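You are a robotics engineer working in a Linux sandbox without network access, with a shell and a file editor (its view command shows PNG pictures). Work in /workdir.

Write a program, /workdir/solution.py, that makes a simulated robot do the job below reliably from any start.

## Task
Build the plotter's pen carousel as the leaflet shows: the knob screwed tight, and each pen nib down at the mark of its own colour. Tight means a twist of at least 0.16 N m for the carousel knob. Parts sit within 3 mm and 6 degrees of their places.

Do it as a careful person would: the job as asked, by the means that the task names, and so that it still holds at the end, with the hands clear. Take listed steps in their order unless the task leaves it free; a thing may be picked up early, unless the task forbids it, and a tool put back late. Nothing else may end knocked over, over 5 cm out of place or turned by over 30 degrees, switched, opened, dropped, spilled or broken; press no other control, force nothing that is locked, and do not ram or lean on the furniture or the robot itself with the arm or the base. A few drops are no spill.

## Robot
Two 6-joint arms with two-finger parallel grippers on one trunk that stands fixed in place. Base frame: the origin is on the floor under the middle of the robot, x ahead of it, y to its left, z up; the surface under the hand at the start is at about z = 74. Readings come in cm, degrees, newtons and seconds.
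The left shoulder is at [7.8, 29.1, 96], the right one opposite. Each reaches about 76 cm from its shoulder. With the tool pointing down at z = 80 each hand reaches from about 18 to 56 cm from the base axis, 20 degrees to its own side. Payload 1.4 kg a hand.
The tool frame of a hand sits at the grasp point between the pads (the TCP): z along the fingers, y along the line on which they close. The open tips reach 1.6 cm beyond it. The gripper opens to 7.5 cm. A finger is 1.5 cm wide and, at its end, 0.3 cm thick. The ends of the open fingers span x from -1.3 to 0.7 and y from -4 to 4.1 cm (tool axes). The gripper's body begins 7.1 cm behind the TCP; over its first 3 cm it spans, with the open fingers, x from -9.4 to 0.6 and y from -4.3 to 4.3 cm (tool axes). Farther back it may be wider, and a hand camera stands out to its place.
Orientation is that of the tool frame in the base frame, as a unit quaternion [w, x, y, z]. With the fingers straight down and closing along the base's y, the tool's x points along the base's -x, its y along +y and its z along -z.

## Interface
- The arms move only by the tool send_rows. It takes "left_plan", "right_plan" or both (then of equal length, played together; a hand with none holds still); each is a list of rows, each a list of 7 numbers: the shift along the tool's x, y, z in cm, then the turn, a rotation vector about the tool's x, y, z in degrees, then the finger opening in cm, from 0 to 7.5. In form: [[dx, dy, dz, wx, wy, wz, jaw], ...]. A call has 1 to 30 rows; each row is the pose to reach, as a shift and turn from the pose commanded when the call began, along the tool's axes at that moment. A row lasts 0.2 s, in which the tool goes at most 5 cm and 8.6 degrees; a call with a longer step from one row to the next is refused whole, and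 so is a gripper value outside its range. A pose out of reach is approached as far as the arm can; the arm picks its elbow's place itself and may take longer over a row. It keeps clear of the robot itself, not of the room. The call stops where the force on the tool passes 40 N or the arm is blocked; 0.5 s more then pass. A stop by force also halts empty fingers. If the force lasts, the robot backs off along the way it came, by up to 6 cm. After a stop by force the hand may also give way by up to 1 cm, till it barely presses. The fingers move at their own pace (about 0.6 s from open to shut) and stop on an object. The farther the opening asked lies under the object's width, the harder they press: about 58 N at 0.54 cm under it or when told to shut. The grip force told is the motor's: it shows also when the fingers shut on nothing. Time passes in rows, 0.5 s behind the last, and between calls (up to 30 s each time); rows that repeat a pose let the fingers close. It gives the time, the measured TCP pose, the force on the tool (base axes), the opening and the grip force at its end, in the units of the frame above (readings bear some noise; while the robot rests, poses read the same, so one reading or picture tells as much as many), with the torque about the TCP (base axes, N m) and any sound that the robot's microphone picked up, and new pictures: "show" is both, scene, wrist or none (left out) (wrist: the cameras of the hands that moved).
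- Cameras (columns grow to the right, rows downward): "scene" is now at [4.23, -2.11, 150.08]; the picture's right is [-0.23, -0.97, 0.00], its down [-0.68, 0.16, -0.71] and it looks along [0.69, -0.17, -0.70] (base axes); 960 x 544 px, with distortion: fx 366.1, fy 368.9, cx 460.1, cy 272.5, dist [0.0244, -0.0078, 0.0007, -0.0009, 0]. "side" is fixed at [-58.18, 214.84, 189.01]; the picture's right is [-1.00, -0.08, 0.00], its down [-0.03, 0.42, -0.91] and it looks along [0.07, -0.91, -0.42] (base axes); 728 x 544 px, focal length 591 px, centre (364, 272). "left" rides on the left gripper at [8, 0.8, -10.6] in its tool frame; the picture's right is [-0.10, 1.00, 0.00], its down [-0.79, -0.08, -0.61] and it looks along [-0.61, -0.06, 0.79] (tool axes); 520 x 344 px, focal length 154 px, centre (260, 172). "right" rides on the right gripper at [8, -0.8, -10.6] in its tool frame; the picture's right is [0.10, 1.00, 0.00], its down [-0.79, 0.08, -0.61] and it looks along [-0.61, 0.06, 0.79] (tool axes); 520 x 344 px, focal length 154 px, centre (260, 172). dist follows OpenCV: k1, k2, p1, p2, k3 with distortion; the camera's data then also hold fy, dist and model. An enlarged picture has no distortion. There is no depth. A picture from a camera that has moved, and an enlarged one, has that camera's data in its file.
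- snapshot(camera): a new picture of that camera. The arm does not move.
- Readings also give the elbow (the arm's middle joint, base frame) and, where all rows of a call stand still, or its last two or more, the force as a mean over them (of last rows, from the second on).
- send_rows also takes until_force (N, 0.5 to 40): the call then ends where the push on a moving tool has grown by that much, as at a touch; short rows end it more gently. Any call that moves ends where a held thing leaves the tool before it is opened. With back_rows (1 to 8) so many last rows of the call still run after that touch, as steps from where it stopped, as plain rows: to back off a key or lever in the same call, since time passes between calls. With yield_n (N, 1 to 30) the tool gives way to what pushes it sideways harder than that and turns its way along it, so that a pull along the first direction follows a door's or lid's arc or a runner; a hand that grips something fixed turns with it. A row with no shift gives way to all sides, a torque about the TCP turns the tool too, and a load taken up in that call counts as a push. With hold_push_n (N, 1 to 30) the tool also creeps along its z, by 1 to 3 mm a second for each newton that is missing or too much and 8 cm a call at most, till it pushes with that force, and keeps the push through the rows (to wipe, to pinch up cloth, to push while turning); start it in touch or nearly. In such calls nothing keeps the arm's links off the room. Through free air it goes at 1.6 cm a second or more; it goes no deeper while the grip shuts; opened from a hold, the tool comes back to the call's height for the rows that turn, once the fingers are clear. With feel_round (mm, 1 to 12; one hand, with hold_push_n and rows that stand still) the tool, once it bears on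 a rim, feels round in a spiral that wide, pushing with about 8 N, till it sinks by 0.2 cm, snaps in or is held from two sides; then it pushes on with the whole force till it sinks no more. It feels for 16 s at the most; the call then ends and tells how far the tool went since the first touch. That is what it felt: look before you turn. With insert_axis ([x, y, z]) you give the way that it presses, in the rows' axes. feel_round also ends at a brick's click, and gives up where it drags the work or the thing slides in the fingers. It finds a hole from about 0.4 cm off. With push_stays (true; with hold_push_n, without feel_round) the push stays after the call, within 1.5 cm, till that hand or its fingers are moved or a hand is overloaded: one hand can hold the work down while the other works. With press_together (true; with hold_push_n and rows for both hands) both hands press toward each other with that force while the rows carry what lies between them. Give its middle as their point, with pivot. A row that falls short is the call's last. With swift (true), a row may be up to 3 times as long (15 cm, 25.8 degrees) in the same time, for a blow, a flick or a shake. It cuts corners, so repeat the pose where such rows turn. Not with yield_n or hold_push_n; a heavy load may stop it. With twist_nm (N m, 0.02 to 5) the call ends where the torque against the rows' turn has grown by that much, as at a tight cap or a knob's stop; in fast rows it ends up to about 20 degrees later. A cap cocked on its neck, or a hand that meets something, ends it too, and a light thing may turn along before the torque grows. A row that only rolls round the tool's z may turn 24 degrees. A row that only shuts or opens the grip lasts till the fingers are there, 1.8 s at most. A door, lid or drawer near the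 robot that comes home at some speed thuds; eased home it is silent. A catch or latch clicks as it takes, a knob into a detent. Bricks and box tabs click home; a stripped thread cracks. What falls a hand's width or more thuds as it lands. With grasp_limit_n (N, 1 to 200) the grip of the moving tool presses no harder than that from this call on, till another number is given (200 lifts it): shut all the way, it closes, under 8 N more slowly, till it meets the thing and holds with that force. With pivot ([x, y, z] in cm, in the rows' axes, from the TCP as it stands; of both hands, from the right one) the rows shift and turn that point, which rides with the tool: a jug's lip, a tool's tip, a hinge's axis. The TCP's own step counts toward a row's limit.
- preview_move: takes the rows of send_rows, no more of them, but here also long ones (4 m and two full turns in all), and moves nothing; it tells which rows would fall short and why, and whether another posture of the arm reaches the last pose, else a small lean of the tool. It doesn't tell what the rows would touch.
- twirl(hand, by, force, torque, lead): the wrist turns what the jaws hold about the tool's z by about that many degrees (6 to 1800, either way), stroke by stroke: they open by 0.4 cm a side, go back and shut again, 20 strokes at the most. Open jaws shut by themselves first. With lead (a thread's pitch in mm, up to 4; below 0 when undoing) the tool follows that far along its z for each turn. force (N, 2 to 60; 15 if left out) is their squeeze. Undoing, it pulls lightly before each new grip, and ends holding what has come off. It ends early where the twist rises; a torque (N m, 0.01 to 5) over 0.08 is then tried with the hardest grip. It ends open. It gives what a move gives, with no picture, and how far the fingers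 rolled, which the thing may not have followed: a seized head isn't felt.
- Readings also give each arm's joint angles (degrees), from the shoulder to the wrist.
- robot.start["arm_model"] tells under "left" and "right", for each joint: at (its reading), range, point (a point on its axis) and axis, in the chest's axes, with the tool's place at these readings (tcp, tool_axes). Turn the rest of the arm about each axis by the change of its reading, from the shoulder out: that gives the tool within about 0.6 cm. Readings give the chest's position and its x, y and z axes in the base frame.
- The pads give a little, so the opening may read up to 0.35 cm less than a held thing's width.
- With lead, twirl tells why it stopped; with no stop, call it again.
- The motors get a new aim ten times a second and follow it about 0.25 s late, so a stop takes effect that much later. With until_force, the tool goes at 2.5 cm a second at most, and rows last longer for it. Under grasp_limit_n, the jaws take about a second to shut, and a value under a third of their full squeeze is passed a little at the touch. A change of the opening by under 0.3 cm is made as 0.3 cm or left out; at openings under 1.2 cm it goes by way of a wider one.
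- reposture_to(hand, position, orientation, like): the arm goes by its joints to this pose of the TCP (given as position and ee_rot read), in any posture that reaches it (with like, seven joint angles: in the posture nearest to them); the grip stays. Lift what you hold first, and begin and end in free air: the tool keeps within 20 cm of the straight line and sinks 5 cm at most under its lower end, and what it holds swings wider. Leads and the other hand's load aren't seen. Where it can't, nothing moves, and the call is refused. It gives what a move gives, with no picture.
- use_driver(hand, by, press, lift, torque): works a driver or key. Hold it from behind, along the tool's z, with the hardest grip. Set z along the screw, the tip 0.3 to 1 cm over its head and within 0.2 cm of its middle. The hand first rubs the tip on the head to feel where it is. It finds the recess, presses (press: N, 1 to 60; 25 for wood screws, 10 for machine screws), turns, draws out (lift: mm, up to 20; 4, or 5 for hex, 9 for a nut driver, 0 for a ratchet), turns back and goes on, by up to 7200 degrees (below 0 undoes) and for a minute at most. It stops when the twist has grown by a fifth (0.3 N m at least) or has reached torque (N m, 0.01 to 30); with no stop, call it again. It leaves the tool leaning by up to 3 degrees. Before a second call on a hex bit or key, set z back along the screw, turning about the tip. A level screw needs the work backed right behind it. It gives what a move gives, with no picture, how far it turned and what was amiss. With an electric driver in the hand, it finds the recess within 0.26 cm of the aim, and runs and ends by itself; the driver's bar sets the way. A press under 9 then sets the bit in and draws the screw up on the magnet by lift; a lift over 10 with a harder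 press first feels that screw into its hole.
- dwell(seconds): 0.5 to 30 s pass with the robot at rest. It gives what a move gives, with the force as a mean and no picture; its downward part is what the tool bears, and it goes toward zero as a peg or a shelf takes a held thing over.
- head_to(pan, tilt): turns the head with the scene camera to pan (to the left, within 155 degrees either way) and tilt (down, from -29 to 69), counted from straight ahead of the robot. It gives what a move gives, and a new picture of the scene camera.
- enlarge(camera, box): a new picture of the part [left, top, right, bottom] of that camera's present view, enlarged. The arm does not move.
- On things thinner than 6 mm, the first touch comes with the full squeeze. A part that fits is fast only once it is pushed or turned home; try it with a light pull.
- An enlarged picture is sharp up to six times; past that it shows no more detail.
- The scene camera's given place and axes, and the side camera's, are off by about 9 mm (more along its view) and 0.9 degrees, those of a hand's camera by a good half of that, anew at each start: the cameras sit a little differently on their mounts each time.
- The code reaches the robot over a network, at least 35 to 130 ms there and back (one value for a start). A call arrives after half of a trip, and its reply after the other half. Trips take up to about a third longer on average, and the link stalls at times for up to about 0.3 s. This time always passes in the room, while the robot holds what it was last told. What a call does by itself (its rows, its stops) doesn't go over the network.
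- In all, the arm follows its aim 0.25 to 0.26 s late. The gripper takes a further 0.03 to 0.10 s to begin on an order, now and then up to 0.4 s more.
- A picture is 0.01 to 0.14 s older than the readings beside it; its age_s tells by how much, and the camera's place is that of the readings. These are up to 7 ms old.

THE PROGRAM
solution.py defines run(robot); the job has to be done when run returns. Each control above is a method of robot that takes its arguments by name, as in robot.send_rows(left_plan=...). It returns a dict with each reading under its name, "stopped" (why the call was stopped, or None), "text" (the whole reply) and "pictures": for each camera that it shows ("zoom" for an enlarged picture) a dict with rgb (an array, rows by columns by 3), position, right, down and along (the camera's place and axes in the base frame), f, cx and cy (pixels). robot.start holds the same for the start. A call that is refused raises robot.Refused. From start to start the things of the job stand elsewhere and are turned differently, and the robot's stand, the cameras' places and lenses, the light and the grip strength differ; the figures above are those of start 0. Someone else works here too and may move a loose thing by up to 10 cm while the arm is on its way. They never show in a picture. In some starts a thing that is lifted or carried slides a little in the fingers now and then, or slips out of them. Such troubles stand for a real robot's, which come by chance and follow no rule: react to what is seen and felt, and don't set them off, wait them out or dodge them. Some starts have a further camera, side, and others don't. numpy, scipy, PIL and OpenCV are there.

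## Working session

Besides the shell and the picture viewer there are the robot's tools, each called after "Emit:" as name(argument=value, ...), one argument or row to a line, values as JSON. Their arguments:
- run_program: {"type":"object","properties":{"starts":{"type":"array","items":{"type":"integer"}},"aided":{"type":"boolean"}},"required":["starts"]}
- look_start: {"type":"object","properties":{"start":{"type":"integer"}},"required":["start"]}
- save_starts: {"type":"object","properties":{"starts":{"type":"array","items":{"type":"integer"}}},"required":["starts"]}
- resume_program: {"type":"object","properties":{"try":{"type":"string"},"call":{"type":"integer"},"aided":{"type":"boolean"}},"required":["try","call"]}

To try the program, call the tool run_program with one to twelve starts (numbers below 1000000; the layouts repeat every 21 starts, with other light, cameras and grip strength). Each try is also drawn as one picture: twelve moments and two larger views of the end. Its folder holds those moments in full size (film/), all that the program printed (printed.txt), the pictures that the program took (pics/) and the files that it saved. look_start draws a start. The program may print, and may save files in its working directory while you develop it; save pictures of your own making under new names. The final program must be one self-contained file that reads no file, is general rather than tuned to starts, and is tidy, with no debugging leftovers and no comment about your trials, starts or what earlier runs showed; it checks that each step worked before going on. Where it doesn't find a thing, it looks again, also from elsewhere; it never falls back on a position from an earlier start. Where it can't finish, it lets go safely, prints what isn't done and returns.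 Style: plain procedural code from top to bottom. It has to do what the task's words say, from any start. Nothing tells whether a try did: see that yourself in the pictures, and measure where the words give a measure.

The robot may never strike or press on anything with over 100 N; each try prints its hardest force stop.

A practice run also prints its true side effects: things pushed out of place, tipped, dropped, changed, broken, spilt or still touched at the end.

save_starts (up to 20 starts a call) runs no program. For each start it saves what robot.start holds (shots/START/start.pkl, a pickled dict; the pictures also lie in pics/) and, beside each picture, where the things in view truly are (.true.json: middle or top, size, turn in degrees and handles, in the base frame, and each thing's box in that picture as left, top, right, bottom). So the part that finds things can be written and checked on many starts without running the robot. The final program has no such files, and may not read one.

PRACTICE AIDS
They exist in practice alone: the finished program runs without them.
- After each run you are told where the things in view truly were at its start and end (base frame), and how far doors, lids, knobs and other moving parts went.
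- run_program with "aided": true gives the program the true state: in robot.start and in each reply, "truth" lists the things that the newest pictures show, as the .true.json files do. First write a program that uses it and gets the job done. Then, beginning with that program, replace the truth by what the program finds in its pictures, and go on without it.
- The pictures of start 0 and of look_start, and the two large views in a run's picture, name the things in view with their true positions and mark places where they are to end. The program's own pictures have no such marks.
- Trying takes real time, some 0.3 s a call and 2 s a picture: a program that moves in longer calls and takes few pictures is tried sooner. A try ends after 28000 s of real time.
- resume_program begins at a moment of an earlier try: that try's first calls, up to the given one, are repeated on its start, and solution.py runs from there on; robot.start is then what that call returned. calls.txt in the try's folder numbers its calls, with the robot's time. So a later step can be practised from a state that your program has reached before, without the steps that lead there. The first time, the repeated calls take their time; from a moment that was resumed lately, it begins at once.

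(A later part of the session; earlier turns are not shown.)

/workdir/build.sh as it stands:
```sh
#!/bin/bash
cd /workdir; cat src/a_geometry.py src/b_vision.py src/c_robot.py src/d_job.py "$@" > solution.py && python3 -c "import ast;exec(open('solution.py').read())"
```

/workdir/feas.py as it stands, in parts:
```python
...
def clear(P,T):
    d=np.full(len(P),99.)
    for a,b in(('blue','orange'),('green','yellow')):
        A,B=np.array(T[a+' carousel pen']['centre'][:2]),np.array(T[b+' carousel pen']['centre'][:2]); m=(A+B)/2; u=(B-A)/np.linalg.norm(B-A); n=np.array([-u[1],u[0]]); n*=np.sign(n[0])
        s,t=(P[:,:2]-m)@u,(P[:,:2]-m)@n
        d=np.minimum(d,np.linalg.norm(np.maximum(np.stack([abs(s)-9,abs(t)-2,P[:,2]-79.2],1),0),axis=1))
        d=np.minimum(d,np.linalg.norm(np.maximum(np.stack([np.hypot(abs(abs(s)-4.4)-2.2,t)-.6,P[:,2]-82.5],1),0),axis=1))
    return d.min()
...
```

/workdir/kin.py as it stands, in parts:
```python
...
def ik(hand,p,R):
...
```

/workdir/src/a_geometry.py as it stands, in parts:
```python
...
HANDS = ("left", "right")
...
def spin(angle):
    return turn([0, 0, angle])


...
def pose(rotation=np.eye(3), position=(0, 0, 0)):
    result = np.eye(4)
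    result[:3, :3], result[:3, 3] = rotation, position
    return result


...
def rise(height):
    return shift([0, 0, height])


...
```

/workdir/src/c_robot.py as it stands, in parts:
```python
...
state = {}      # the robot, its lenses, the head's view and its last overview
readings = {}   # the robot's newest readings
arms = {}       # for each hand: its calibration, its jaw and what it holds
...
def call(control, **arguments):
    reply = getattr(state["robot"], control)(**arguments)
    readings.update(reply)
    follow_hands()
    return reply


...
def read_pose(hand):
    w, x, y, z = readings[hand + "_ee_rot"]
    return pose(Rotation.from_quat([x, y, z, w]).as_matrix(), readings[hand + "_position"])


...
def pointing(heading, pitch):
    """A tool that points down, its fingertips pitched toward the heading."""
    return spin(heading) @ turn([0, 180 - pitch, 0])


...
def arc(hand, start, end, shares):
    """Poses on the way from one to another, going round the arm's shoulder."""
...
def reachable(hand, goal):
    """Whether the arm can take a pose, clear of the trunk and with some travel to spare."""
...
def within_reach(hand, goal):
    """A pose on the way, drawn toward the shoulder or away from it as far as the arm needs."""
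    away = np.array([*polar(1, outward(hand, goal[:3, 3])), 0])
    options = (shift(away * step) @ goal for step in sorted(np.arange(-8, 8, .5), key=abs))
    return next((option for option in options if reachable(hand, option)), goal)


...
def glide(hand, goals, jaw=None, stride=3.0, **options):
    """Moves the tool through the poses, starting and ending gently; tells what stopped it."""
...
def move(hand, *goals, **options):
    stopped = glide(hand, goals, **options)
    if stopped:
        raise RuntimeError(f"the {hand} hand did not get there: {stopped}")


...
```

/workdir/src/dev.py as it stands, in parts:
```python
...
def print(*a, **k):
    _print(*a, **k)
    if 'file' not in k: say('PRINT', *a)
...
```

```bash
cd /workdir && python3 - <<'E'
exec(open('plantest.py').read().split("if __name__")[0])
from kin import ik
for z in (87,91):
    s=pose(pointing(5,45),(62.7,-47,z)); e=pose(pointing(9,50),(35.4,-25.1,z))
    print(z, reachable('right',e), within_reach('right',e)[:3,3])
    for p in arc('right',s,e,(1-np.cos(np.linspace(0,np.pi,15)))/2): print('  ',p[:3,3],*ik('right',p[:3,3],p[:3,:3]))
E
grep -h "blocked\|fell short" runs/014_start13/log.txt | head -3 | cut -c1-200; W=330 ./lg 014_start13 'PRINT tube' 42 '#|TEXT|->|L[0-9]|PRINT|view|plan|stage'
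```

```text
87 True [ 35.4 -25.1  87. ]
   [ 62.7 -47.   87. ] [-20.3  48.7  69.1  20.2 -17.6 -18.5] 5.892434829586584
   [ 62.4 -46.6  87. ] [-19.9  47.6  71.   19.2 -17.4 -18.2] 6.297170481920126
   [ 61.7 -45.3  87. ] [-18.9  44.7  76.3  16.4 -16.9 -17.5] 7.4888911918489995
   [ 60.4 -43.4  87. ] [-17.3  40.4  84.   12.3 -16.  -16.4] 9.401395053972713
   [ 58.5 -40.9  87. ] [-15.2  35.2  93.3   7.6 -14.9 -14.9] 11.928475186086928
   [ 56.2 -38.2  87. ] [-12.5  29.3 103.2   2.6 -13.4 -13.1] 14.92990185612296
   [ 53.5 -35.4  87. ] [ -9.6  23.1 113.2  -2.1 -11.7 -11.2] 18.23938079051463
   [ 50.4 -32.8  87. ] [ -6.4  16.6 122.9  -6.2  -9.8  -9.1] 21.67414365600733
   [ 47.2 -30.5  87. ] [ -3.1  10.1 131.8  -9.6  -7.8  -7.1] 25.0459242410941
   [ 44.1 -28.6  87. ] [  0.1   3.7 139.8 -11.8  -5.8  -5.1] 28.17334219442626
   [ 41.2 -27.2  87. ] [  3.1  -2.5 146.5 -13.   -3.9  -3.3] 30.89588580826384
   [ 38.8 -26.2  87. ] [  5.8  -8.1 151.8 -13.1  -2.1  -1.8] 33.08880605888044
   [ 36.9 -25.6  87. ] [  7.9 -12.8 155.5 -12.5  -0.7  -0.6] 34.67494175166884
   [ 35.8 -25.2  87. ] [  9.2 -15.9 157.8 -11.8   0.2   0.2] 35.62502277165127
   [ 35.4 -25.1  87. ] [  9.7 -17.  158.5 -11.5   0.5   0.4] 35.940131597870234
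91 True [ 35.4 -25.1  91. ]
   [ 62.7 -47.   91. ] [-20.3  46.7  63.3  27.9 -17.6 -18.5] 4.738426795391462
   [ 62.4 -46.6  91. ] [-19.9  45.6  65.3  26.8 -17.4 -18.2] 5.1348939331221
   [ 61.7 -45.3  91. ] [-18.9  42.4  71.   24.  -16.9 -17.5] 6.3014205224803135
   [ 60.4 -43.4  91. ] [-17.3  37.7  79.1  19.9 -16.  -16.4] 8.170635591577778
   [ 58.5 -40.9  91. ] [-15.2  32.   88.7  15.3 -14.9 -14.9] 10.634389102016932
   [ 56.2 -38.2  91. ] [-12.5  25.7  98.7  10.7 -13.4 -13.1] 13.549807273112208
   [ 53.5 -35.4  91. ] [ -9.6  18.9 108.8   6.5 -11.7 -11.2] 16.747512551006672
   [ 50.4 -32.8  91. ] [ -6.4  11.9 118.4   3.   -9.8  -9.1] 20.041885388750366
   [ 47.2 -30.5  91. ] [ -3.1   4.9 127.1   0.5  -7.8  -7.1] 23.24345044593875
   [ 44.1 -28.6  91. ] [  0.1  -2.2 134.7  -0.9  -5.8  -5.1] 26.173702400850956
   [ 41.2 -27.2  91. ] [  3.1  -8.9 141.1  -1.1  -3.9  -3.3] 28.68229606250981
   [ 38.8 -26.2  91. ] [  5.8 -14.9 145.9  -0.4  -2.1  -1.8] 30.6642100171238
   [ 36.9 -25.6  91. ] [  7.9 -19.8 149.3   0.8  -0.7  -0.6] 32.06982538039011
   [ 35.8 -25.2  91. ] [  9.2 -23.  151.3   1.8   0.2   0.2] 32.8980858686776
   [ 35.4 -25.1  91. ] [  9.7 -24.2 152.    2.2   0.5   0.4] 33.17022603713069
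PRINT tube: the left hand did not get there: it fell short; looking again
PRINT tube: the left hand did not get there: it fell short; looking again
PRINT tube: the left hand did not get there: it fell short; looking again
PRINT tube: the right hand did not get there: stopped in row 9 (right hand): the held thing left the tool; the commanded pose is now the measured one; looking again
 #90 151s l [22.2 54. 99.8] n3 d[0. 0. 0.] err[0. 0. 0.] 0.0 F [0. -1. 0.] Tz 0.01 jaw 7.5 0 
 #91 152s r [52.5 -34. 87.6] n3 d[0. 0. 0.] err[0. 0.01 0.01] 0.0 F [0. -1. -0.] Tz 0.0 jaw 1.3 0 
 #92 154s r [52.5 -34. 90.5] n4 d[0. 0. 3.] err[-0.03 0.05 -0.05] 0.0 F [-0. -1. -1.] Tz -0.02 jaw 1.3 0 
 #93 155s r [52.6 -34. 92.] n2 d[0. 0. 1.5] err[0.06 -0. -0.04] 0.2 F [-0. 0. -1.] Tz -0.02 jaw 1.3 0 
 #94 159s r [22. -54. 100.2] n17 d[-30.55 -20.02 8.03] err[0.04 -0.02 0.21] 0.2 F [-0. 0. -1.] Tz 0.01 jaw 1.3 0 
 L39 base 0.84 g6 at [36.08 -6.51 77.01] moved [-0.48 -1.84 -1.11] [-0.1 0.2 42.2] tilt 0.2 y-48.0 t0
view_carousel left
 #98 167s l [33.3 -3.3 89.1] n28 d[11.12 -57.37 -10.78] err[0.06 0.11 0.09] 0.2 F [0. -1. 0.] Tz -0.03 jaw 7.5 0 
 L40 base 0.73 g7 at [34.75 -6. 77.67] moved [-1.05 0.49 0.03] [-0. 0.2 0.1] tilt 0.2 y-48.0 t0
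 -> sag 0.22 head [0.57 -0.82] twist [-0.99 -0.43 4.03]
view_carousel right
 #100 174s l [22. 54. 100.] n28 d[-11.33 57.27 10.96] err[-0.01 0.03 -0.05] 0.4 F [-0. -1. -1.] Tz 0.01 jaw 7.5 0 
 #101 179s r [31.7 -8.6 88.8] n20 d[9.78 45.43 -11.21] err[0.02 -0.06 -0.17] 0.3 F [-1. -0. -0.] Tz -0.01 jaw 7.5 0 
 L41 base 0.78 g7 at [35.23 -5.95 77.49] moved [0.45 0.04 -0.13] [0.1 -0.1 -0.3] tilt 0.1 y-48.0 t0
 -> sag -0.13 head [0.57 -0.82] twist [-0.49 -0.98 -0.74]
 L42 tube 0.20 g5 at [37.07 -5.09 76.6] moved [1.86 0.87 -0.2] [-0.9 -0.1 -0.] tilt 0.9 y102.0 t90
 L43 tube 0.23 polished at [37.21 -4.97 76.42] moved [2.01 0.98 -0.38] [0.2 -0. 3.5] tilt 0.2 y102.0 t90
 #104 185s r [22.1 -54.1 99.8] n20 d[-9.73 -45.38 11.03] err[0.06 -0.11 -0.25] 0.2 F [0. 0. 1.] Tz 0.02 jaw 7.5 0 
 L44 tube 0.28 g41 at [41.96 35.91 77.36] moved [1.12 0.71 1.46] [49.2 67.9 0.1] tilt 83.9 y102.0 t90
 L45 tube 0.21 g41 at [61.42 35.37 77.04] moved [1.49 0.35 1.14] [47.7 -26. 0.7] tilt 54.3 y102.0 t90
 L46 tube 0.21 g41 at [31.13 -10.12 76.64] moved [-0.49 2.13 0.74] [-72.3 49.4 2.5] tilt 87.6 y102.0 t90
 L47 tube 0.31 g41 at [57.86 -52.85 75.6] moved [2.28 1.03 -0.3] [-0.4 0.1 0.] tilt 0.4 y102.0 t90
 L48 tube 0.24 g41 at [20.4 -37.79 75.48] moved [-0.67 -0.87 -0.42] [-88.9 -0.4 0.4] tilt 88.9 y102.0 t90
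 L49 tube 0.10 g41 at [55.13 36.44 77.39] moved [0.67 1.29 1.49] [-28.5 47.6 0.5] tilt 55.5 y102.0 t90
 L50 tube 0.13 g41 at [20.17 21.07 75.74] moved [-1.32 0.42 -0.16] [89.6 0. 0.] tilt 89.6 y102.0 t90
 L51 tube 0.28 g41 at [20.34 -15.56 75.49] moved [-0.6 0.57 -0.41] [-91.3 0.1 -0.1] tilt 91.3 y102.0 t90
 L52 tube 0.50 polished at [20.34 -15.75 75.47] moved [-0.6 0.38 -0.43] [-100.8 2.7 0.2] tilt 100.8 y102.0 t90
plan_grasp tube
 -> left True pitch 6 heading -89 outward -73 lean 83 room 8.8
 #115 201s l [27.5 -11.5 85.2] n30 d[5.88 -65.06 -15.13] err[-0.39 -0.51 0.34] 0.5 F [-2. 4. -1.] Tz -0.02 jaw 7.5 0 
 #116 202s l [21.3 -15.6 83.9] n8 d[-7.8 -5.06 -1.38] err[1.64 0.97 0.12] 2.4 F [0. -2. 0.] Tz -0.01 jaw 7.5 0 
 L53 tube 0.28 g7 at [21.19 -16.87 74.36] moved [1.09 -1.26 -2.06] [-2.8 0.2 1.] tilt 75.7 y102.0 t90
 L54 tube 0.41 polished at [21.21 -16.77 74.45] moved [1.1 -1.16 -1.98] [-11.7 0.5 0.2] tilt 66.7 y102.0 t90
 L55 tube 0.44 g91 at [21.17 -16.69 74.25] moved [1.06 -1.08 -2.18] [-11.3 -0. -0.] tilt 67.2 y102.0 t90
 #119 207s l [21.3 -15.7 83.9] n3 d[-0.2 -1.47 -5.78] err[0.22 1.42 5.77] 2.0 F [-1. 2. 0.] Tz 0.02 jaw 6.19 0 {'until_force': 20} 
PRINT tube: the left hand did not get there: it fell short; looking again
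 #120 208s l [21.4 -15.7 83.9] n3 d[0. 0. 0.] err[0.06 0. -0.04] 0.4 F [-0. 2. 0.] Tz 0.0 jaw 7.5 0 
 #121 210s l [21.5 -15.6 87.] n4 d[-0. 0. 3.] err[0.06 0.1 0.1] 0.1 F [-0. 2. -1.] Tz 0.0 jaw 7.5 0 
 #122 211s r [22.1 -54.1 99.7] n3 d[0. 0. 0.] err[0. 0. 0.] 0.0 F [-0. -0. 1.] Tz 0.01 jaw 7.5 0 
 #123 218s l [26. 52.6 99.1] n30 d[4.8 67.87 12.15] err[-0.26 0.27 -0.02] 0.3 F [-1. -1. -1.] Tz -0.02 jaw 7.5 0 
 #124 220s l [21.7 54.3 100.] n7 d[-4.26 1.69 0.87] err[-0. 0.01 0.05] 0.2 F [-1. -1. -0.] Tz -0.02 jaw 7.5 0 
```

```bash
cd /workdir && cat > src/x4.py <<'E'

def run(robot):
    np.set_printoptions(precision=1, suppress=True)
    for record in (readings, arms): record.clear()
    readings.update(robot.start); state.update(robot=robot)
    for hand in HANDS: arms[hand] = {"sag": 0.0, "twist": np.eye(3), "jaw": 0, "held": None}
    start = rise(8) @ read_pose('right'); move('right', start)
    for stride, share, z in ((1.2, 1, 0), (2, 1, 0), (3, 1, 0), (3, .6, 0), (3, .8, 0), (3, 1, -3.5)):
        s = rise(z) @ start
        glide('right', [s], stride=1.5); glide('right', [s])
        end = arc('right', s, pose(spin(4) @ s[:3, :3], (35.4, -25.1, s[2, 3])), [share])[0]
        t = readings['clock']; why = glide('right', [end], stride=stride)
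        print(stride, share, z, why, 'err', read_pose('right')[:3, 3] - end[:3, 3], 'j', readings['right_joint angles'], 'F', readings['right_wrist_force'], 'dt', round(readings['clock'] - t, 1), 'elbow', readings['right_elbow'])
        if why:
            print('   ', ' | '.join(l for l in readings['text'].split('\n') if not l.startswith(('left_', 'right_', 'chest', 'head p', 'clock', 'truth')))[:400])
            why = glide('right', [end], stride=1); print('    again', why, read_pose('right')[:3, 3] - end[:3, 3], readings['right_joint angles'])
E
./build.sh src/x4.py
```

```text
(no output)
```

Emit:
resume_program(
  try="014_start10",
  call=50,
)

```text
start 10: the program crashed; ended at 88 s after 1 calls; force stops 0; side effects: pc spacer is still touched; picture: runs/016_start10/film.png
truly, at the start (base frame, cm): carousel base middle [51.9, -7.4, 77.6], turned -92.0 degrees; spacer tube middle [62.6, -47.8, 75.9], turned -81.0 degrees; guide disc middle [60.2, 24.2, 75.7], turned -47.0 degrees; black carousel pen middle [45.8, 15.6, 79.2], turned -95.0 degrees; red carousel pen middle [47.3, -34.7, 79.2], turned -92.0 degrees; orange carousel pen middle [47.0, -43.5, 79.2], turned -92.0 degrees; yellow carousel pen middle [46.5, 24.3, 79.2], turned -95.0 degrees; green carousel pen middle [45.4, 11.2, 79.2], turned -95.0 degrees; blue carousel pen middle [47.4, -30.3, 79.2], turned -92.0 degrees; purple carousel pen middle [46.2, 20.0, 79.2], turned -95.0 degrees; pink carousel pen middle [47.1, -39.1, 79.2], turned -92.0 degrees; carousel knob middle [58.4, -39.9, 76.0], turned -44.0 degrees; carousel disc board middle [52.4, 17.2, 76.6], turned -95.0 degrees; carousel knob board middle [53.6, -37.1, 76.6], turned -92.0 degrees; small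 yellow t-shirt middle [34.7, 50.8, 77.5], its own corners (two of the hem, then the upper outer ends) [[26.9, 50.1, 74.5], [34.1, 51.1, 74.5], [39.8, 40.7, 74.5], [29.3, 58.3, 74.5]], the middle of its top edge [43.2, 48.4, 74.9], 21% lying open; shirt tote middle [45.2, 49.5, 77.0], turned -90.0 degrees
truly, at the end (base frame, cm): carousel base middle [34.6, -5.0, 77.6], turned -49.0 degrees; spacer tube middle [62.7, -47.7, 91.2], turned -80.0 degrees; guide disc middle [60.2, 24.2, 75.7], turned -47.0 degrees; black carousel pen middle [45.8, 15.6, 79.2], turned -95.0 degrees; red carousel pen middle [47.3, -34.7, 79.2], turned -92.0 degrees; orange carousel pen middle [47.0, -43.5, 79.2], turned -92.0 degrees; yellow carousel pen middle [46.5, 24.3, 79.2], turned -95.0 degrees; green carousel pen middle [45.4, 11.2, 79.2], turned -95.0 degrees; blue carousel pen middle [47.4, -30.3, 79.2], turned -92.0 degrees; purple carousel pen middle [46.2, 20.0, 79.2], turned -95.0 degrees; pink carousel pen middle [47.1, -39.1, 79.2], turned -92.0 degrees; carousel knob middle [58.4, -39.9, 76.0], turned -44.0 degrees; carousel knob board middle [53.6, -37.1, 76.6], turned -92.0 degrees; small yellow t-shirt middle [34.7, 50.8, 77.5], its own corners (two of the hem, then the upper outer ends) [[26.9, 50.1, 74.5], [34.1, 51.1, 74.5], [39.8, 40.7, 74.5], [29.3, 58.3, 74.5]], the middle of its top edge [43.2, 48.4, 74.9], 21% lying open; shirt tote middle [45.2, 49.5, 77.0], turned -90.0 degrees; pen carousel leaflet middle [80.8, -17.2, 87.3], turned -102.0 degrees
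Traceback (most recent call last):
  File "solution.py", line 1438, in run
    start = rise(8) @ read_pose('right'); move('right', start)
                                          ~~~~^^^^^^^^^^^^^^^^
  File "solution.py", line 743, in move
    raise RuntimeError(f"the {hand} hand did not get there: {stopped}")
RuntimeError: the right hand did not get there: it fell short
```

```bash
cd /workdir && cat > src/x4.py <<'E'

def run(robot):
    np.set_printoptions(precision=1, suppress=True)
    for record in (readings, arms): record.clear()
    readings.update(robot.start); state.update(robot=robot)
    for hand in HANDS: arms[hand] = {"sag": 0.0, "twist": np.eye(3), "jaw": 0, "held": None}
    def go(goal, **k):
        t = readings['clock']; why = glide('right', [goal], **k)
        print(goal[:3, 3], k, why, 'err', read_pose('right')[:3, 3] - goal[:3, 3], 'j', readings['right_joint angles'], 'F', readings['right_wrist_force'], 'dt', round(readings['clock'] - t, 1))
        print('   ', ' | '.join(l for l in readings['text'].split('\n') if not l.startswith(('left_', 'right_', 'chest', 'head p', 'clock', 'truth')))[:300])
    s = read_pose('right'); print(readings['right_joint angles'])
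    go(rise(8) @ s)
    call('dwell', seconds=2); print(read_pose('right')[:3, 3], readings['right_joint angles'], readings['right_wrist_force'])
    go(rise(8) @ s, stride=1)
    go(s, stride=1)
    go(rise(8) @ s, stride=1)
    go(s, stride=1)
    go(rise(8) @ s)
E
./build.sh src/x4.py
```

```text
(no output)
```

Emit:
resume_program(
  try="014_start10",
  call=50,
)

```text
start 10: the program ran to its end; ended at 97 s after 7 calls; force stops 0; side effects: pc spacer is still touched; picture: runs/017_start10/film.png
truly, at the start (base frame, cm): carousel base middle [51.9, -7.4, 77.6], turned -92.0 degrees; spacer tube middle [62.6, -47.8, 75.9], turned -81.0 degrees; guide disc middle [60.2, 24.2, 75.7], turned -47.0 degrees; black carousel pen middle [45.8, 15.6, 79.2], turned -95.0 degrees; red carousel pen middle [47.3, -34.7, 79.2], turned -92.0 degrees; orange carousel pen middle [47.0, -43.5, 79.2], turned -92.0 degrees; yellow carousel pen middle [46.5, 24.3, 79.2], turned -95.0 degrees; green carousel pen middle [45.4, 11.2, 79.2], turned -95.0 degrees; blue carousel pen middle [47.4, -30.3, 79.2], turned -92.0 degrees; purple carousel pen middle [46.2, 20.0, 79.2], turned -95.0 degrees; pink carousel pen middle [47.1, -39.1, 79.2], turned -92.0 degrees; carousel knob middle [58.4, -39.9, 76.0], turned -44.0 degrees; carousel disc board middle [52.4, 17.2, 76.6], turned -95.0 degrees; carousel knob board middle [53.6, -37.1, 76.6], turned -92.0 degrees; small yellow t-shirt middle [34.7, 50.8, 77.5], its own corners (two of the hem, then the upper outer ends) [[26.9, 50.1, 74.5], [34.1, 51.1, 74.5], [39.8, 40.7, 74.5], [29.3, 58.3, 74.5]], the middle of its top edge [43.2, 48.4, 74.9], 21% lying open; shirt tote middle [45.2, 49.5, 77.0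], turned -90.0 degrees
truly, at the end (base frame, cm): carousel base middle [34.6, -5.0, 77.6], turned -49.0 degrees; spacer tube middle [62.3, -47.6, 90.8], turned -80.0 degrees; guide disc middle [60.2, 24.2, 75.7], turned -47.0 degrees; black carousel pen middle [45.8, 15.6, 79.2], turned -95.0 degrees; red carousel pen middle [47.3, -34.7, 79.2], turned -92.0 degrees; orange carousel pen middle [47.0, -43.5, 79.2], turned -92.0 degrees; yellow carousel pen middle [46.5, 24.3, 79.2], turned -95.0 degrees; green carousel pen middle [45.4, 11.2, 79.2], turned -95.0 degrees; blue carousel pen middle [47.4, -30.3, 79.2], turned -92.0 degrees; purple carousel pen middle [46.2, 20.0, 79.2], turned -95.0 degrees; pink carousel pen middle [47.1, -39.1, 79.2], turned -92.0 degrees; carousel knob middle [58.4, -39.9, 76.0], turned -44.0 degrees; carousel knob board middle [53.6, -37.1, 76.6], turned -92.0 degrees; small yellow t-shirt middle [34.7, 50.8, 77.5], its own corners (two of the hem, then the upper outer ends) [[26.9, 50.1, 74.5], [34.1, 51.1, 74.5], [39.8, 40.7, 74.5], [29.3, 58.3, 74.5]], the middle of its top edge [43.2, 48.4, 74.9], 21% lying open; shirt tote middle [45.2, 49.5, 77.0], turned -90.0 degrees; pen carousel leaflet middle [80.8, -17.2, 87.3], turned -102.0 degrees
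[-23.5, 66.9, 0.0, 32.4, 51.2, 61.3, -13.9]
[ 62.8 -47.   94.7] {} it fell short err [-0.6  0.2 -5.7] j [-23.6, 70.8, 0.0, 18.6, 62.5, 61.4, -13.8] F [0.9, -0.6, -0.6] dt 1.1
    right hand out of reach, approached as far as the arm can: row 2 (row 2: the arm can't take that pose from this posture; short by 3.1 cm and 0.0 degrees) | right joints allow a turn about the tool's z of: [0.0, -100.0]
[ 62.4 -47.   89.5] [-23.6, 70.4, 0.0, 18.8, 61.8, 61.4, -13.8] [1.4, -0.4, -0.7]
[ 62.8 -47.   94.7] {'stride': 1} it fell short err [ 0.1 -0.1 -3.9] j [-23.5, 70.4, 0.0, 16.5, 62.2, 61.4, -13.8] F [-1.5, 1.0, 0.7] dt 1.1
    right hand out of reach, approached as far as the arm can: row 2 (row 2: the arm can't take that pose from this posture; short by 0.8 cm and 0.0 degrees) | right joints allow a turn about the tool's z of: [0.0, -10.0]
[ 62.8 -47.   86.7] {'stride': 1} None err [-0.2  0.1 -0.2] j [-23.5, 65.3, 0.0, 36.1, 48.8, 61.3, -13.9] F [-3.9, 2.7, -0.6] dt 1.8
    right joints allow a turn about the tool's z of: [130.0, -100.0]
[ 62.8 -47.   94.7] {'stride': 1} it fell short err [-0.8  0.4 -6.5] j [-23.5, 72.1, 0.0, 17.7, 63.4, 61.4, -13.8] F [1.4, -0.5, -1.4] dt 1.4
    right hand out of reach, approached as far as the arm can: row 4 (row 4: the arm can't take that pose from this posture; short by 0.7 cm and 0.0 degrees) | right joints allow a turn about the tool's z of: [0.0, -100.0]
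[ 62.8 -47.   86.7] {'stride': 1} None err [ 1.  -0.4  1.5] j [-23.5, 65.9, 0.0, 31.9, 49.0, 61.4, -13.9] F [-4.3, 2.8, -1.2] dt 1.2
    right joints allow a turn about the tool's z of: [130.0, -100.0]
[ 62.8 -47.   94.7] {} it fell short err [-0.2  0.1 -5.8] j [-23.5, 69.5, 0.0, 21.8, 59.5, 61.4, -13.8] F [3.3, -1.8, -1.2] dt 1.0
    right hand out of reach, approached as far as the arm can: row 2 (row 2: the arm can't take that pose from this posture; short by 3.0 cm and 2.0 degrees) | right joints allow a turn about the tool's z of: [0.0, -100.0]
```

```bash
cd /workdir && ls && wc -l src/*.py && cat build.sh && cat src/a_geometry.py
```

```text
armerr.py
ba.py
build.sh
camcorr.pkl
caps.pkl
caps.py
devlib.py
ed.py
eng.py
feas.py
fitbase.py
fitparts.py
kin.py
lg
lib.py
mm.py
old
ov.py
pics
plan2.py
plan3.py
plantest.py
reach.py
runs
shots
solution.py
src
st.py
start0
t_fing.py
t_head.py
t_like.py
tab.py
  272 src/a_geometry.py
  301 src/b_vision.py
  430 src/c_robot.py
  428 src/d_job.py
   78 src/dev.py
   14 src/x1.py
   29 src/x2.py
   19 src/x3.py
   18 src/x4.py
 1589 total
#!/bin/bash
cd /workdir; cat src/a_geometry.py src/b_vision.py src/c_robot.py src/d_job.py "$@" > solution.py && python3 -c "import ast;exec(open('solution.py').read())"
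"""Builds the pen carousel: base, spacer tube, guide disc, knob, eight pens.

Every part is located by fitting its known outline to the edges in a picture.
The head camera finds the parts; the hand cameras guide each grasp and each
insertion, because the arms' own readings are too coarse for that.
Lengths are in cm, angles in degrees, poses are 4 x 4 matrices.
"""
from itertools import product

import cv2
import numpy as np
from numpy.linalg import inv, norm
from scipy.spatial.transform import Rotation

TABLE = 74.0
UP = np.array([0.0, 0.0, 1.0])
HANDS = ("left", "right")
SIDE = {"left": 1, "right": -1}
KNOB_TORQUE = .24   # N m; tight is 0.16
TOUCH = 20          # N; ends a move among the parts
TRIES = 6           # for each step

# The marks on the base, anticlockwise from above, and the leaflet's pen order.
MARKS = ("black", "red", "orange", "yellow", "green", "blue", "purple", "pink")
PENS = ("red", "black", "yellow", "orange", "blue", "green", "pink", "purple")
STEPS = ("base", "tube", "disc", "knob") + PENS
TINT = {"red": (1, .26, .26), "orange": (1, .52, .17), "yellow": (1, .84, .24),
        "green": (.49, 1, .55), "blue": (.3, .54, 1), "purple": (.73, .49, 1),
        "pink": (1, .63, .76)}


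# ---------------------------------------------------------------- geometry

def turn(vector):
    return Rotation.from_rotvec(np.asarray(vector, float), degrees=True).as_matrix()


def turn_vector(rotation):
    return Rotation.from_matrix(rotation).as_rotvec(degrees=True)


def spin(angle):
    return turn([0, 0, angle])


def swing(source, target):
    """The smallest rotation that takes one unit vector to another."""
    axis = np.cross(source, target)
    return turn(axis / (norm(axis) + 1e-12) * between(source, target))


def between(a, b):
    return np.degrees(np.arctan2(norm(np.cross(a, b)), np.dot(a, b)))


def bearing(vector):
    return np.degrees(np.arctan2(vector[1], vector[0]))


def polar(radius, angle):
    return radius * np.array([np.cos(np.radians(angle)), np.sin(np.radians(angle))])


def pose(rotation=np.eye(3), position=(0, 0, 0)):
    result = np.eye(4)
    result[:3, :3], result[:3, 3] = rotation, position
    return result


def shift(vector):
    return pose(position=vector)


def rise(height):
    return shift([0, 0, height])


def about(rotation, point):
    return pose(rotation, point - rotation @ point)


def apply(transform, points):
    return np.asarray(points, float) @ transform[:3, :3].T + transform[:3, 3]


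def blend(start, end, share):
    vector = turn_vector(start[:3, :3].T @ end[:3, :3])
    return pose(start[:3, :3] @ turn(share * vector),
                start[:3, 3] + share * (end[:3, 3] - start[:3, 3]))


def gap(start, end):
    """Distance and angle between two poses."""
    return norm(end[:3, 3] - start[:3, 3]), norm(turn_vector(start[:3, :3].T @ end[:3, :3]))


# ------------------------------------------------------------------ shapes
# A shape has edges (points with their directions), round walls and bevelled rims
# that show only in outline, and upright prisms (solids less holes) that hide things.

def ring(radius, z, at=(0, 0), start=0, end=360):
    count = max(5, int((end - start) / 360 * (8 + 14 * radius)))
    angle = np.radians(start + (end - start) * (np.arange(count) + .5) / count)
    cos, sin, zero = np.cos(angle), np.sin(angle), np.zeros(count)
    return np.stack([at[0] + radius * cos, at[1] + radius * sin, z + zero, -sin, cos, zero], 1)


def line(start, end, density=3):
    way = np.subtract(end, start)
    count = max(3, int(norm(way) * density))
    points = start + way * (np.arange(count)[:, None] + .5) / count
    return np.hstack([points, np.tile(way / norm(way), (count, 1))])


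def square(half, z, density=3):
    corners = [(half, half, z), (-half, half, z), (-half, -half, z), (half, -half, z)]
    return np.vstack([line(corners[i - 1], corners[i], density) for i in range(4)])


def flutes(z):
    corners = [(*polar(1.577 if i % 2 else 1.68, 15 * i), z) for i in range(24)]
    return np.vstack([line(corners[i - 1], corners[i]) for i in range(24)])


def rod(radius, low, high, at=(0, 0)):
    return (*at, radius, 0, low, high)


def block(half_x, half_y, low, high, at=(0, 0)):
    return (*at, half_x, half_y, low, high)


def shape(solids, holes=(), edges=(), walls=(), bevels=(), grip=0.0, width=0.0):
    solids = np.array(solids, float)
    hull = []
    for x, y, half_x, half_y, low, high in solids:
        if half_y:
            rim = [(a * half_x, b * half_y) for a in (-1, 1) for b in (-1, 1)]
        else:
            rim = [polar(half_x, angle) for angle in range(0, 360, 30)]
        hull += [(x + a, y + b, z) for a, b in rim for z in (low, high)]
    return {"solids": solids, "holes": np.array(holes, float).reshape(-1, 6),
            "edges": np.vstack([np.zeros((0, 6)), *edges]), "walls": walls, "bevels": bevels,
            "hull": np.array(hull), "middle": np.array([0, 0, solids[:, 5].max() / 2]),
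            "grip": grip, "width": width}


def mark_angle(colour):
    return -67.5 + 45 * MARKS.index(colour)


def base_edges():
    edges = [square(1, 1.4), square(1, 5.56), ring(.305, 7.28)]
    edges += [line((x, y, 1.4), (x, y, 5.56)) for x in (-1, 1) for y in (-1, 1)]
    for colour, cup in zip(MARKS, CUPS):
        ends = mark_angle(colour) - 14.4, mark_angle(colour) + 14.4
        edges += [ring(.943, 2.48, cup), ring(.646, 2.48, cup), ring(.943, 1.4, cup)]
        edges += [ring(radius, z, (0, 0), *ends)
                  for radius, z in ((5.5, 1.4), (6.67, 1.4), (6.8, 1.265), (6.8, .155))]
        edges += [line((*polar(5.5, end), 1.4), (*polar(6.67, end), 1.4)) for end in ends]
    return edges


def finger_edges():
    """The outline of the two open fingertips, in the tool's frame."""
    inner = np.array([(.55, 3.75, 1.55), (-.55, 3.75, 1.55), (-1.49, 3.75, .56), (-2.55, 3.75, -.9)])
    pairs = [*zip(inner, inner[1:]), (np.array([.55, 4.02, 1.55]), np.array([.57, 4.34, -.4]))]
    return [line(a * (1, side, 1), b * (1, side, 1), 7) for a, b in pairs for side in (-1, 1)]


CUPS = [polar(4.4, mark_angle(colour)) for colour in MARKS]
CAP = [(0, 0, z) for z in np.linspace(4.7, 6, 6)]   # points within a pen's coloured cap
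SHAPES = {
    "base": shape(
        [rod(6.8, 0, 1.4), block(1, 1, 1.4, 5.7), rod(.385, 5.7, 7.25)]
        + [rod(.943, 1.4, 2.48, cup) for cup in CUPS],
        edges=base_edges(),
        walls=[(cup, .943, 1.4, .943, 2.48) for cup in CUPS] + [((0, 0), .385, 6.1, .385, 7.1)],
        grip=4.4, width=2.0),
    "tube": shape(
        [rod(1.8, .08, 2.72), rod(1.7, 0, 2.8)], [rod(1.5, 0, 2.8)],
        [ring(radius, z) for radius, depth in ((1.8, .08), (1.72, 0), (1.55, 0), (1.474, .08))
         for z in (depth, 2.8 - depth)],
        [((0, 0), 1.8, .1, 1.8, 2.7)], grip=1.9, width=3.6),
    "disc": shape(
        [rod(5.5, 0, .6), rod(1.8, .6, 1.8)],
        [block(1.025, 1.025, 0, 1.8)] + [rod(.66, 0, .6, cup) for cup in CUPS],
        [ring(5.5, .6), ring(5.5, 0), ring(1.8, 1.8), ring(1.8, .6), square(1.025, 1.8, 6)]
        + [ring(.66, z, cup) for cup in CUPS for z in (0, .6)],
        [((0, 0), 1.8, .6, 1.8, 1.8)], grip=1.65, width=3.6),
    "knob": shape(
        [rod(1.035, .09, 1.1), rod(.94, 0, .1), rod(1.58, 1.15, 2.32), rod(1.5, 1.07, 2.4)],
        [rod(.43, 0, 2.4), rod(.49, -.1, .1), rod(.49, 2.3, 2.5)],
        [ring(1.5, 2.4), ring(.514, 2.4), ring(.433, 2.31), ring(1.54, 1.07), ring(1.035, .99),
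         ring(.945, 0), ring(.514, 0), ring(.433, .08)],
        [((0, 0), 1.65, 1.2, 1.65, 2.25), ((0, 0), 1.035, .1, 1.035, .95)],
        [(flutes(2.31), 1), (flutes(1.17), -1), (ring(1.035, .08), -1)], grip=1.9, width=3.1),
    "pen": shape(
        [rod(.2, 0, .8), rod(.582, .8, 4.23), rod(.61, 4.23, 6.55), rod(.83, 3.33, 3.64)], (),
        [ring(.54, 6.6), ring(.61, 4.23), ring(.83, 3.64), ring(.83, 3.33), ring(.582, .8)],
        [((0, 0), .61, 4.3, .61, 6.45), ((0, 0), .582, 3.7, .582, 4.1), ((0, 0), .582, .9, .582, 3.2)],
        [(ring(.61, 6.55), 1)], grip=5.6, width=1.2),
    "fingers": shape([rod(.1, 0, .1)], edges=finger_edges()),
    "rack": shape([block(2, 9.3, .8, 5.2), block(9.5, 10, 0, .8, (6.5, 0))]),
}


def shape_of(name):
    return SHAPES["pen" if name in PENS else name.split()[-1]]


def flanks(wall, eye):
    """The two lines along which a round wall turns away from the eye."""
    at, radius_low, low, radius_high, high = wall
    toward = eye[:2] - at
    radius = radius_low + (radius_high - radius_low) * (eye[2] - low) / (high - low)
    spread = np.degrees(np.arccos(np.clip(radius / (norm(toward) + 1e-9), -1, 1)))
    return [line((*(at + polar(radius_low, angle)), low), (*(at + polar(radius_high, angle)), high), 5)
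            for angle in (bearing(toward) - spread, bearing(toward) + spread)]


def in_outline(bevel, eye):
    """The points of a rim at which either its wall or its bevel, but not both, faces the eye."""
    rim, upward = bevel
    toward = eye - rim[:, :3]
    facing = (toward[:, :2] * rim[:, :2]).sum(1) / norm(rim[:, :2], axis=1)
    return rim[(facing > 0) != (facing + upward * toward[:, 2] > 0)]


def passage(prisms, points, eye, grow):
    """Where the lines from the points (0) to the eye (1) enter and leave each prism."""
    way = (eye - points + 1e-9)[:, None]
    start = points[:, None, :2] - prisms[:, :2]
    half = prisms[:, 2:4] + grow
    levels = (prisms[:, 4:] + (-grow, grow) - points[:, None, 2:]) / way[..., 2:]
    a, b = (way[..., :2] ** 2).sum(2), (start * way[..., :2]).sum(2)
    root = np.sqrt(np.maximum(b * b - a * ((start ** 2).sum(2) - half[:, 0] ** 2), 0))
    faces = np.stack([(-half - start) / way[..., :2], (half - start) / way[..., :2]])
    is_round = prisms[:, 3] == 0
    enter = np.where(is_round, (-b - root) / a, faces.min(0).max(2))
    leave = np.where(is_round, (-b + root) / a, faces.max(0).min(2))
    return np.maximum(enter, levels.min(2)).clip(0), np.minimum(leave, levels.max(2)).clip(None, 1)


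def hidden_by(name, place, points, eye, grow):
    """Which of the points the named thing hides from the eye."""
    local = inv(place)
    points, eye, form = apply(local, points), apply(local, eye), shape_of(name)
    enter, leave = passage(form["solids"], points, eye, grow)
    hole_enter, hole_leave = passage(form["holes"], points, eye, .03)
    through = (hole_enter[:, None] <= enter[..., None]) & (hole_leave[:, None] >= leave[..., None])
    return ((leave > enter) & ~through.any(2)).any(1)


def distance_to(name, place, points, grow=0.0):
    """Distance from each point to the named thing, grown sideways."""
    solids = shape_of(name)["solids"]
    local = apply(inv(place), points)[..., None, :]
    across = np.abs(local[..., :2] - solids[:, :2])
    flat = np.where(solids[:, 3] == 0, norm(across, axis=-1) - solids[:, 2],
                    norm((across - solids[:, 2:4]).clip(0), axis=-1))
    above = np.maximum(solids[:, 4] - local[..., 2], local[..., 2] - solids[:, 5]).clip(0)
    return np.hypot((flat - grow).clip(0), above).min(-1)


def middle(name, place):
    return apply(place, shape_of(name)["middle"])


def hull(name, place):
    return apply(place, shape_of(name)["hull"])
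```

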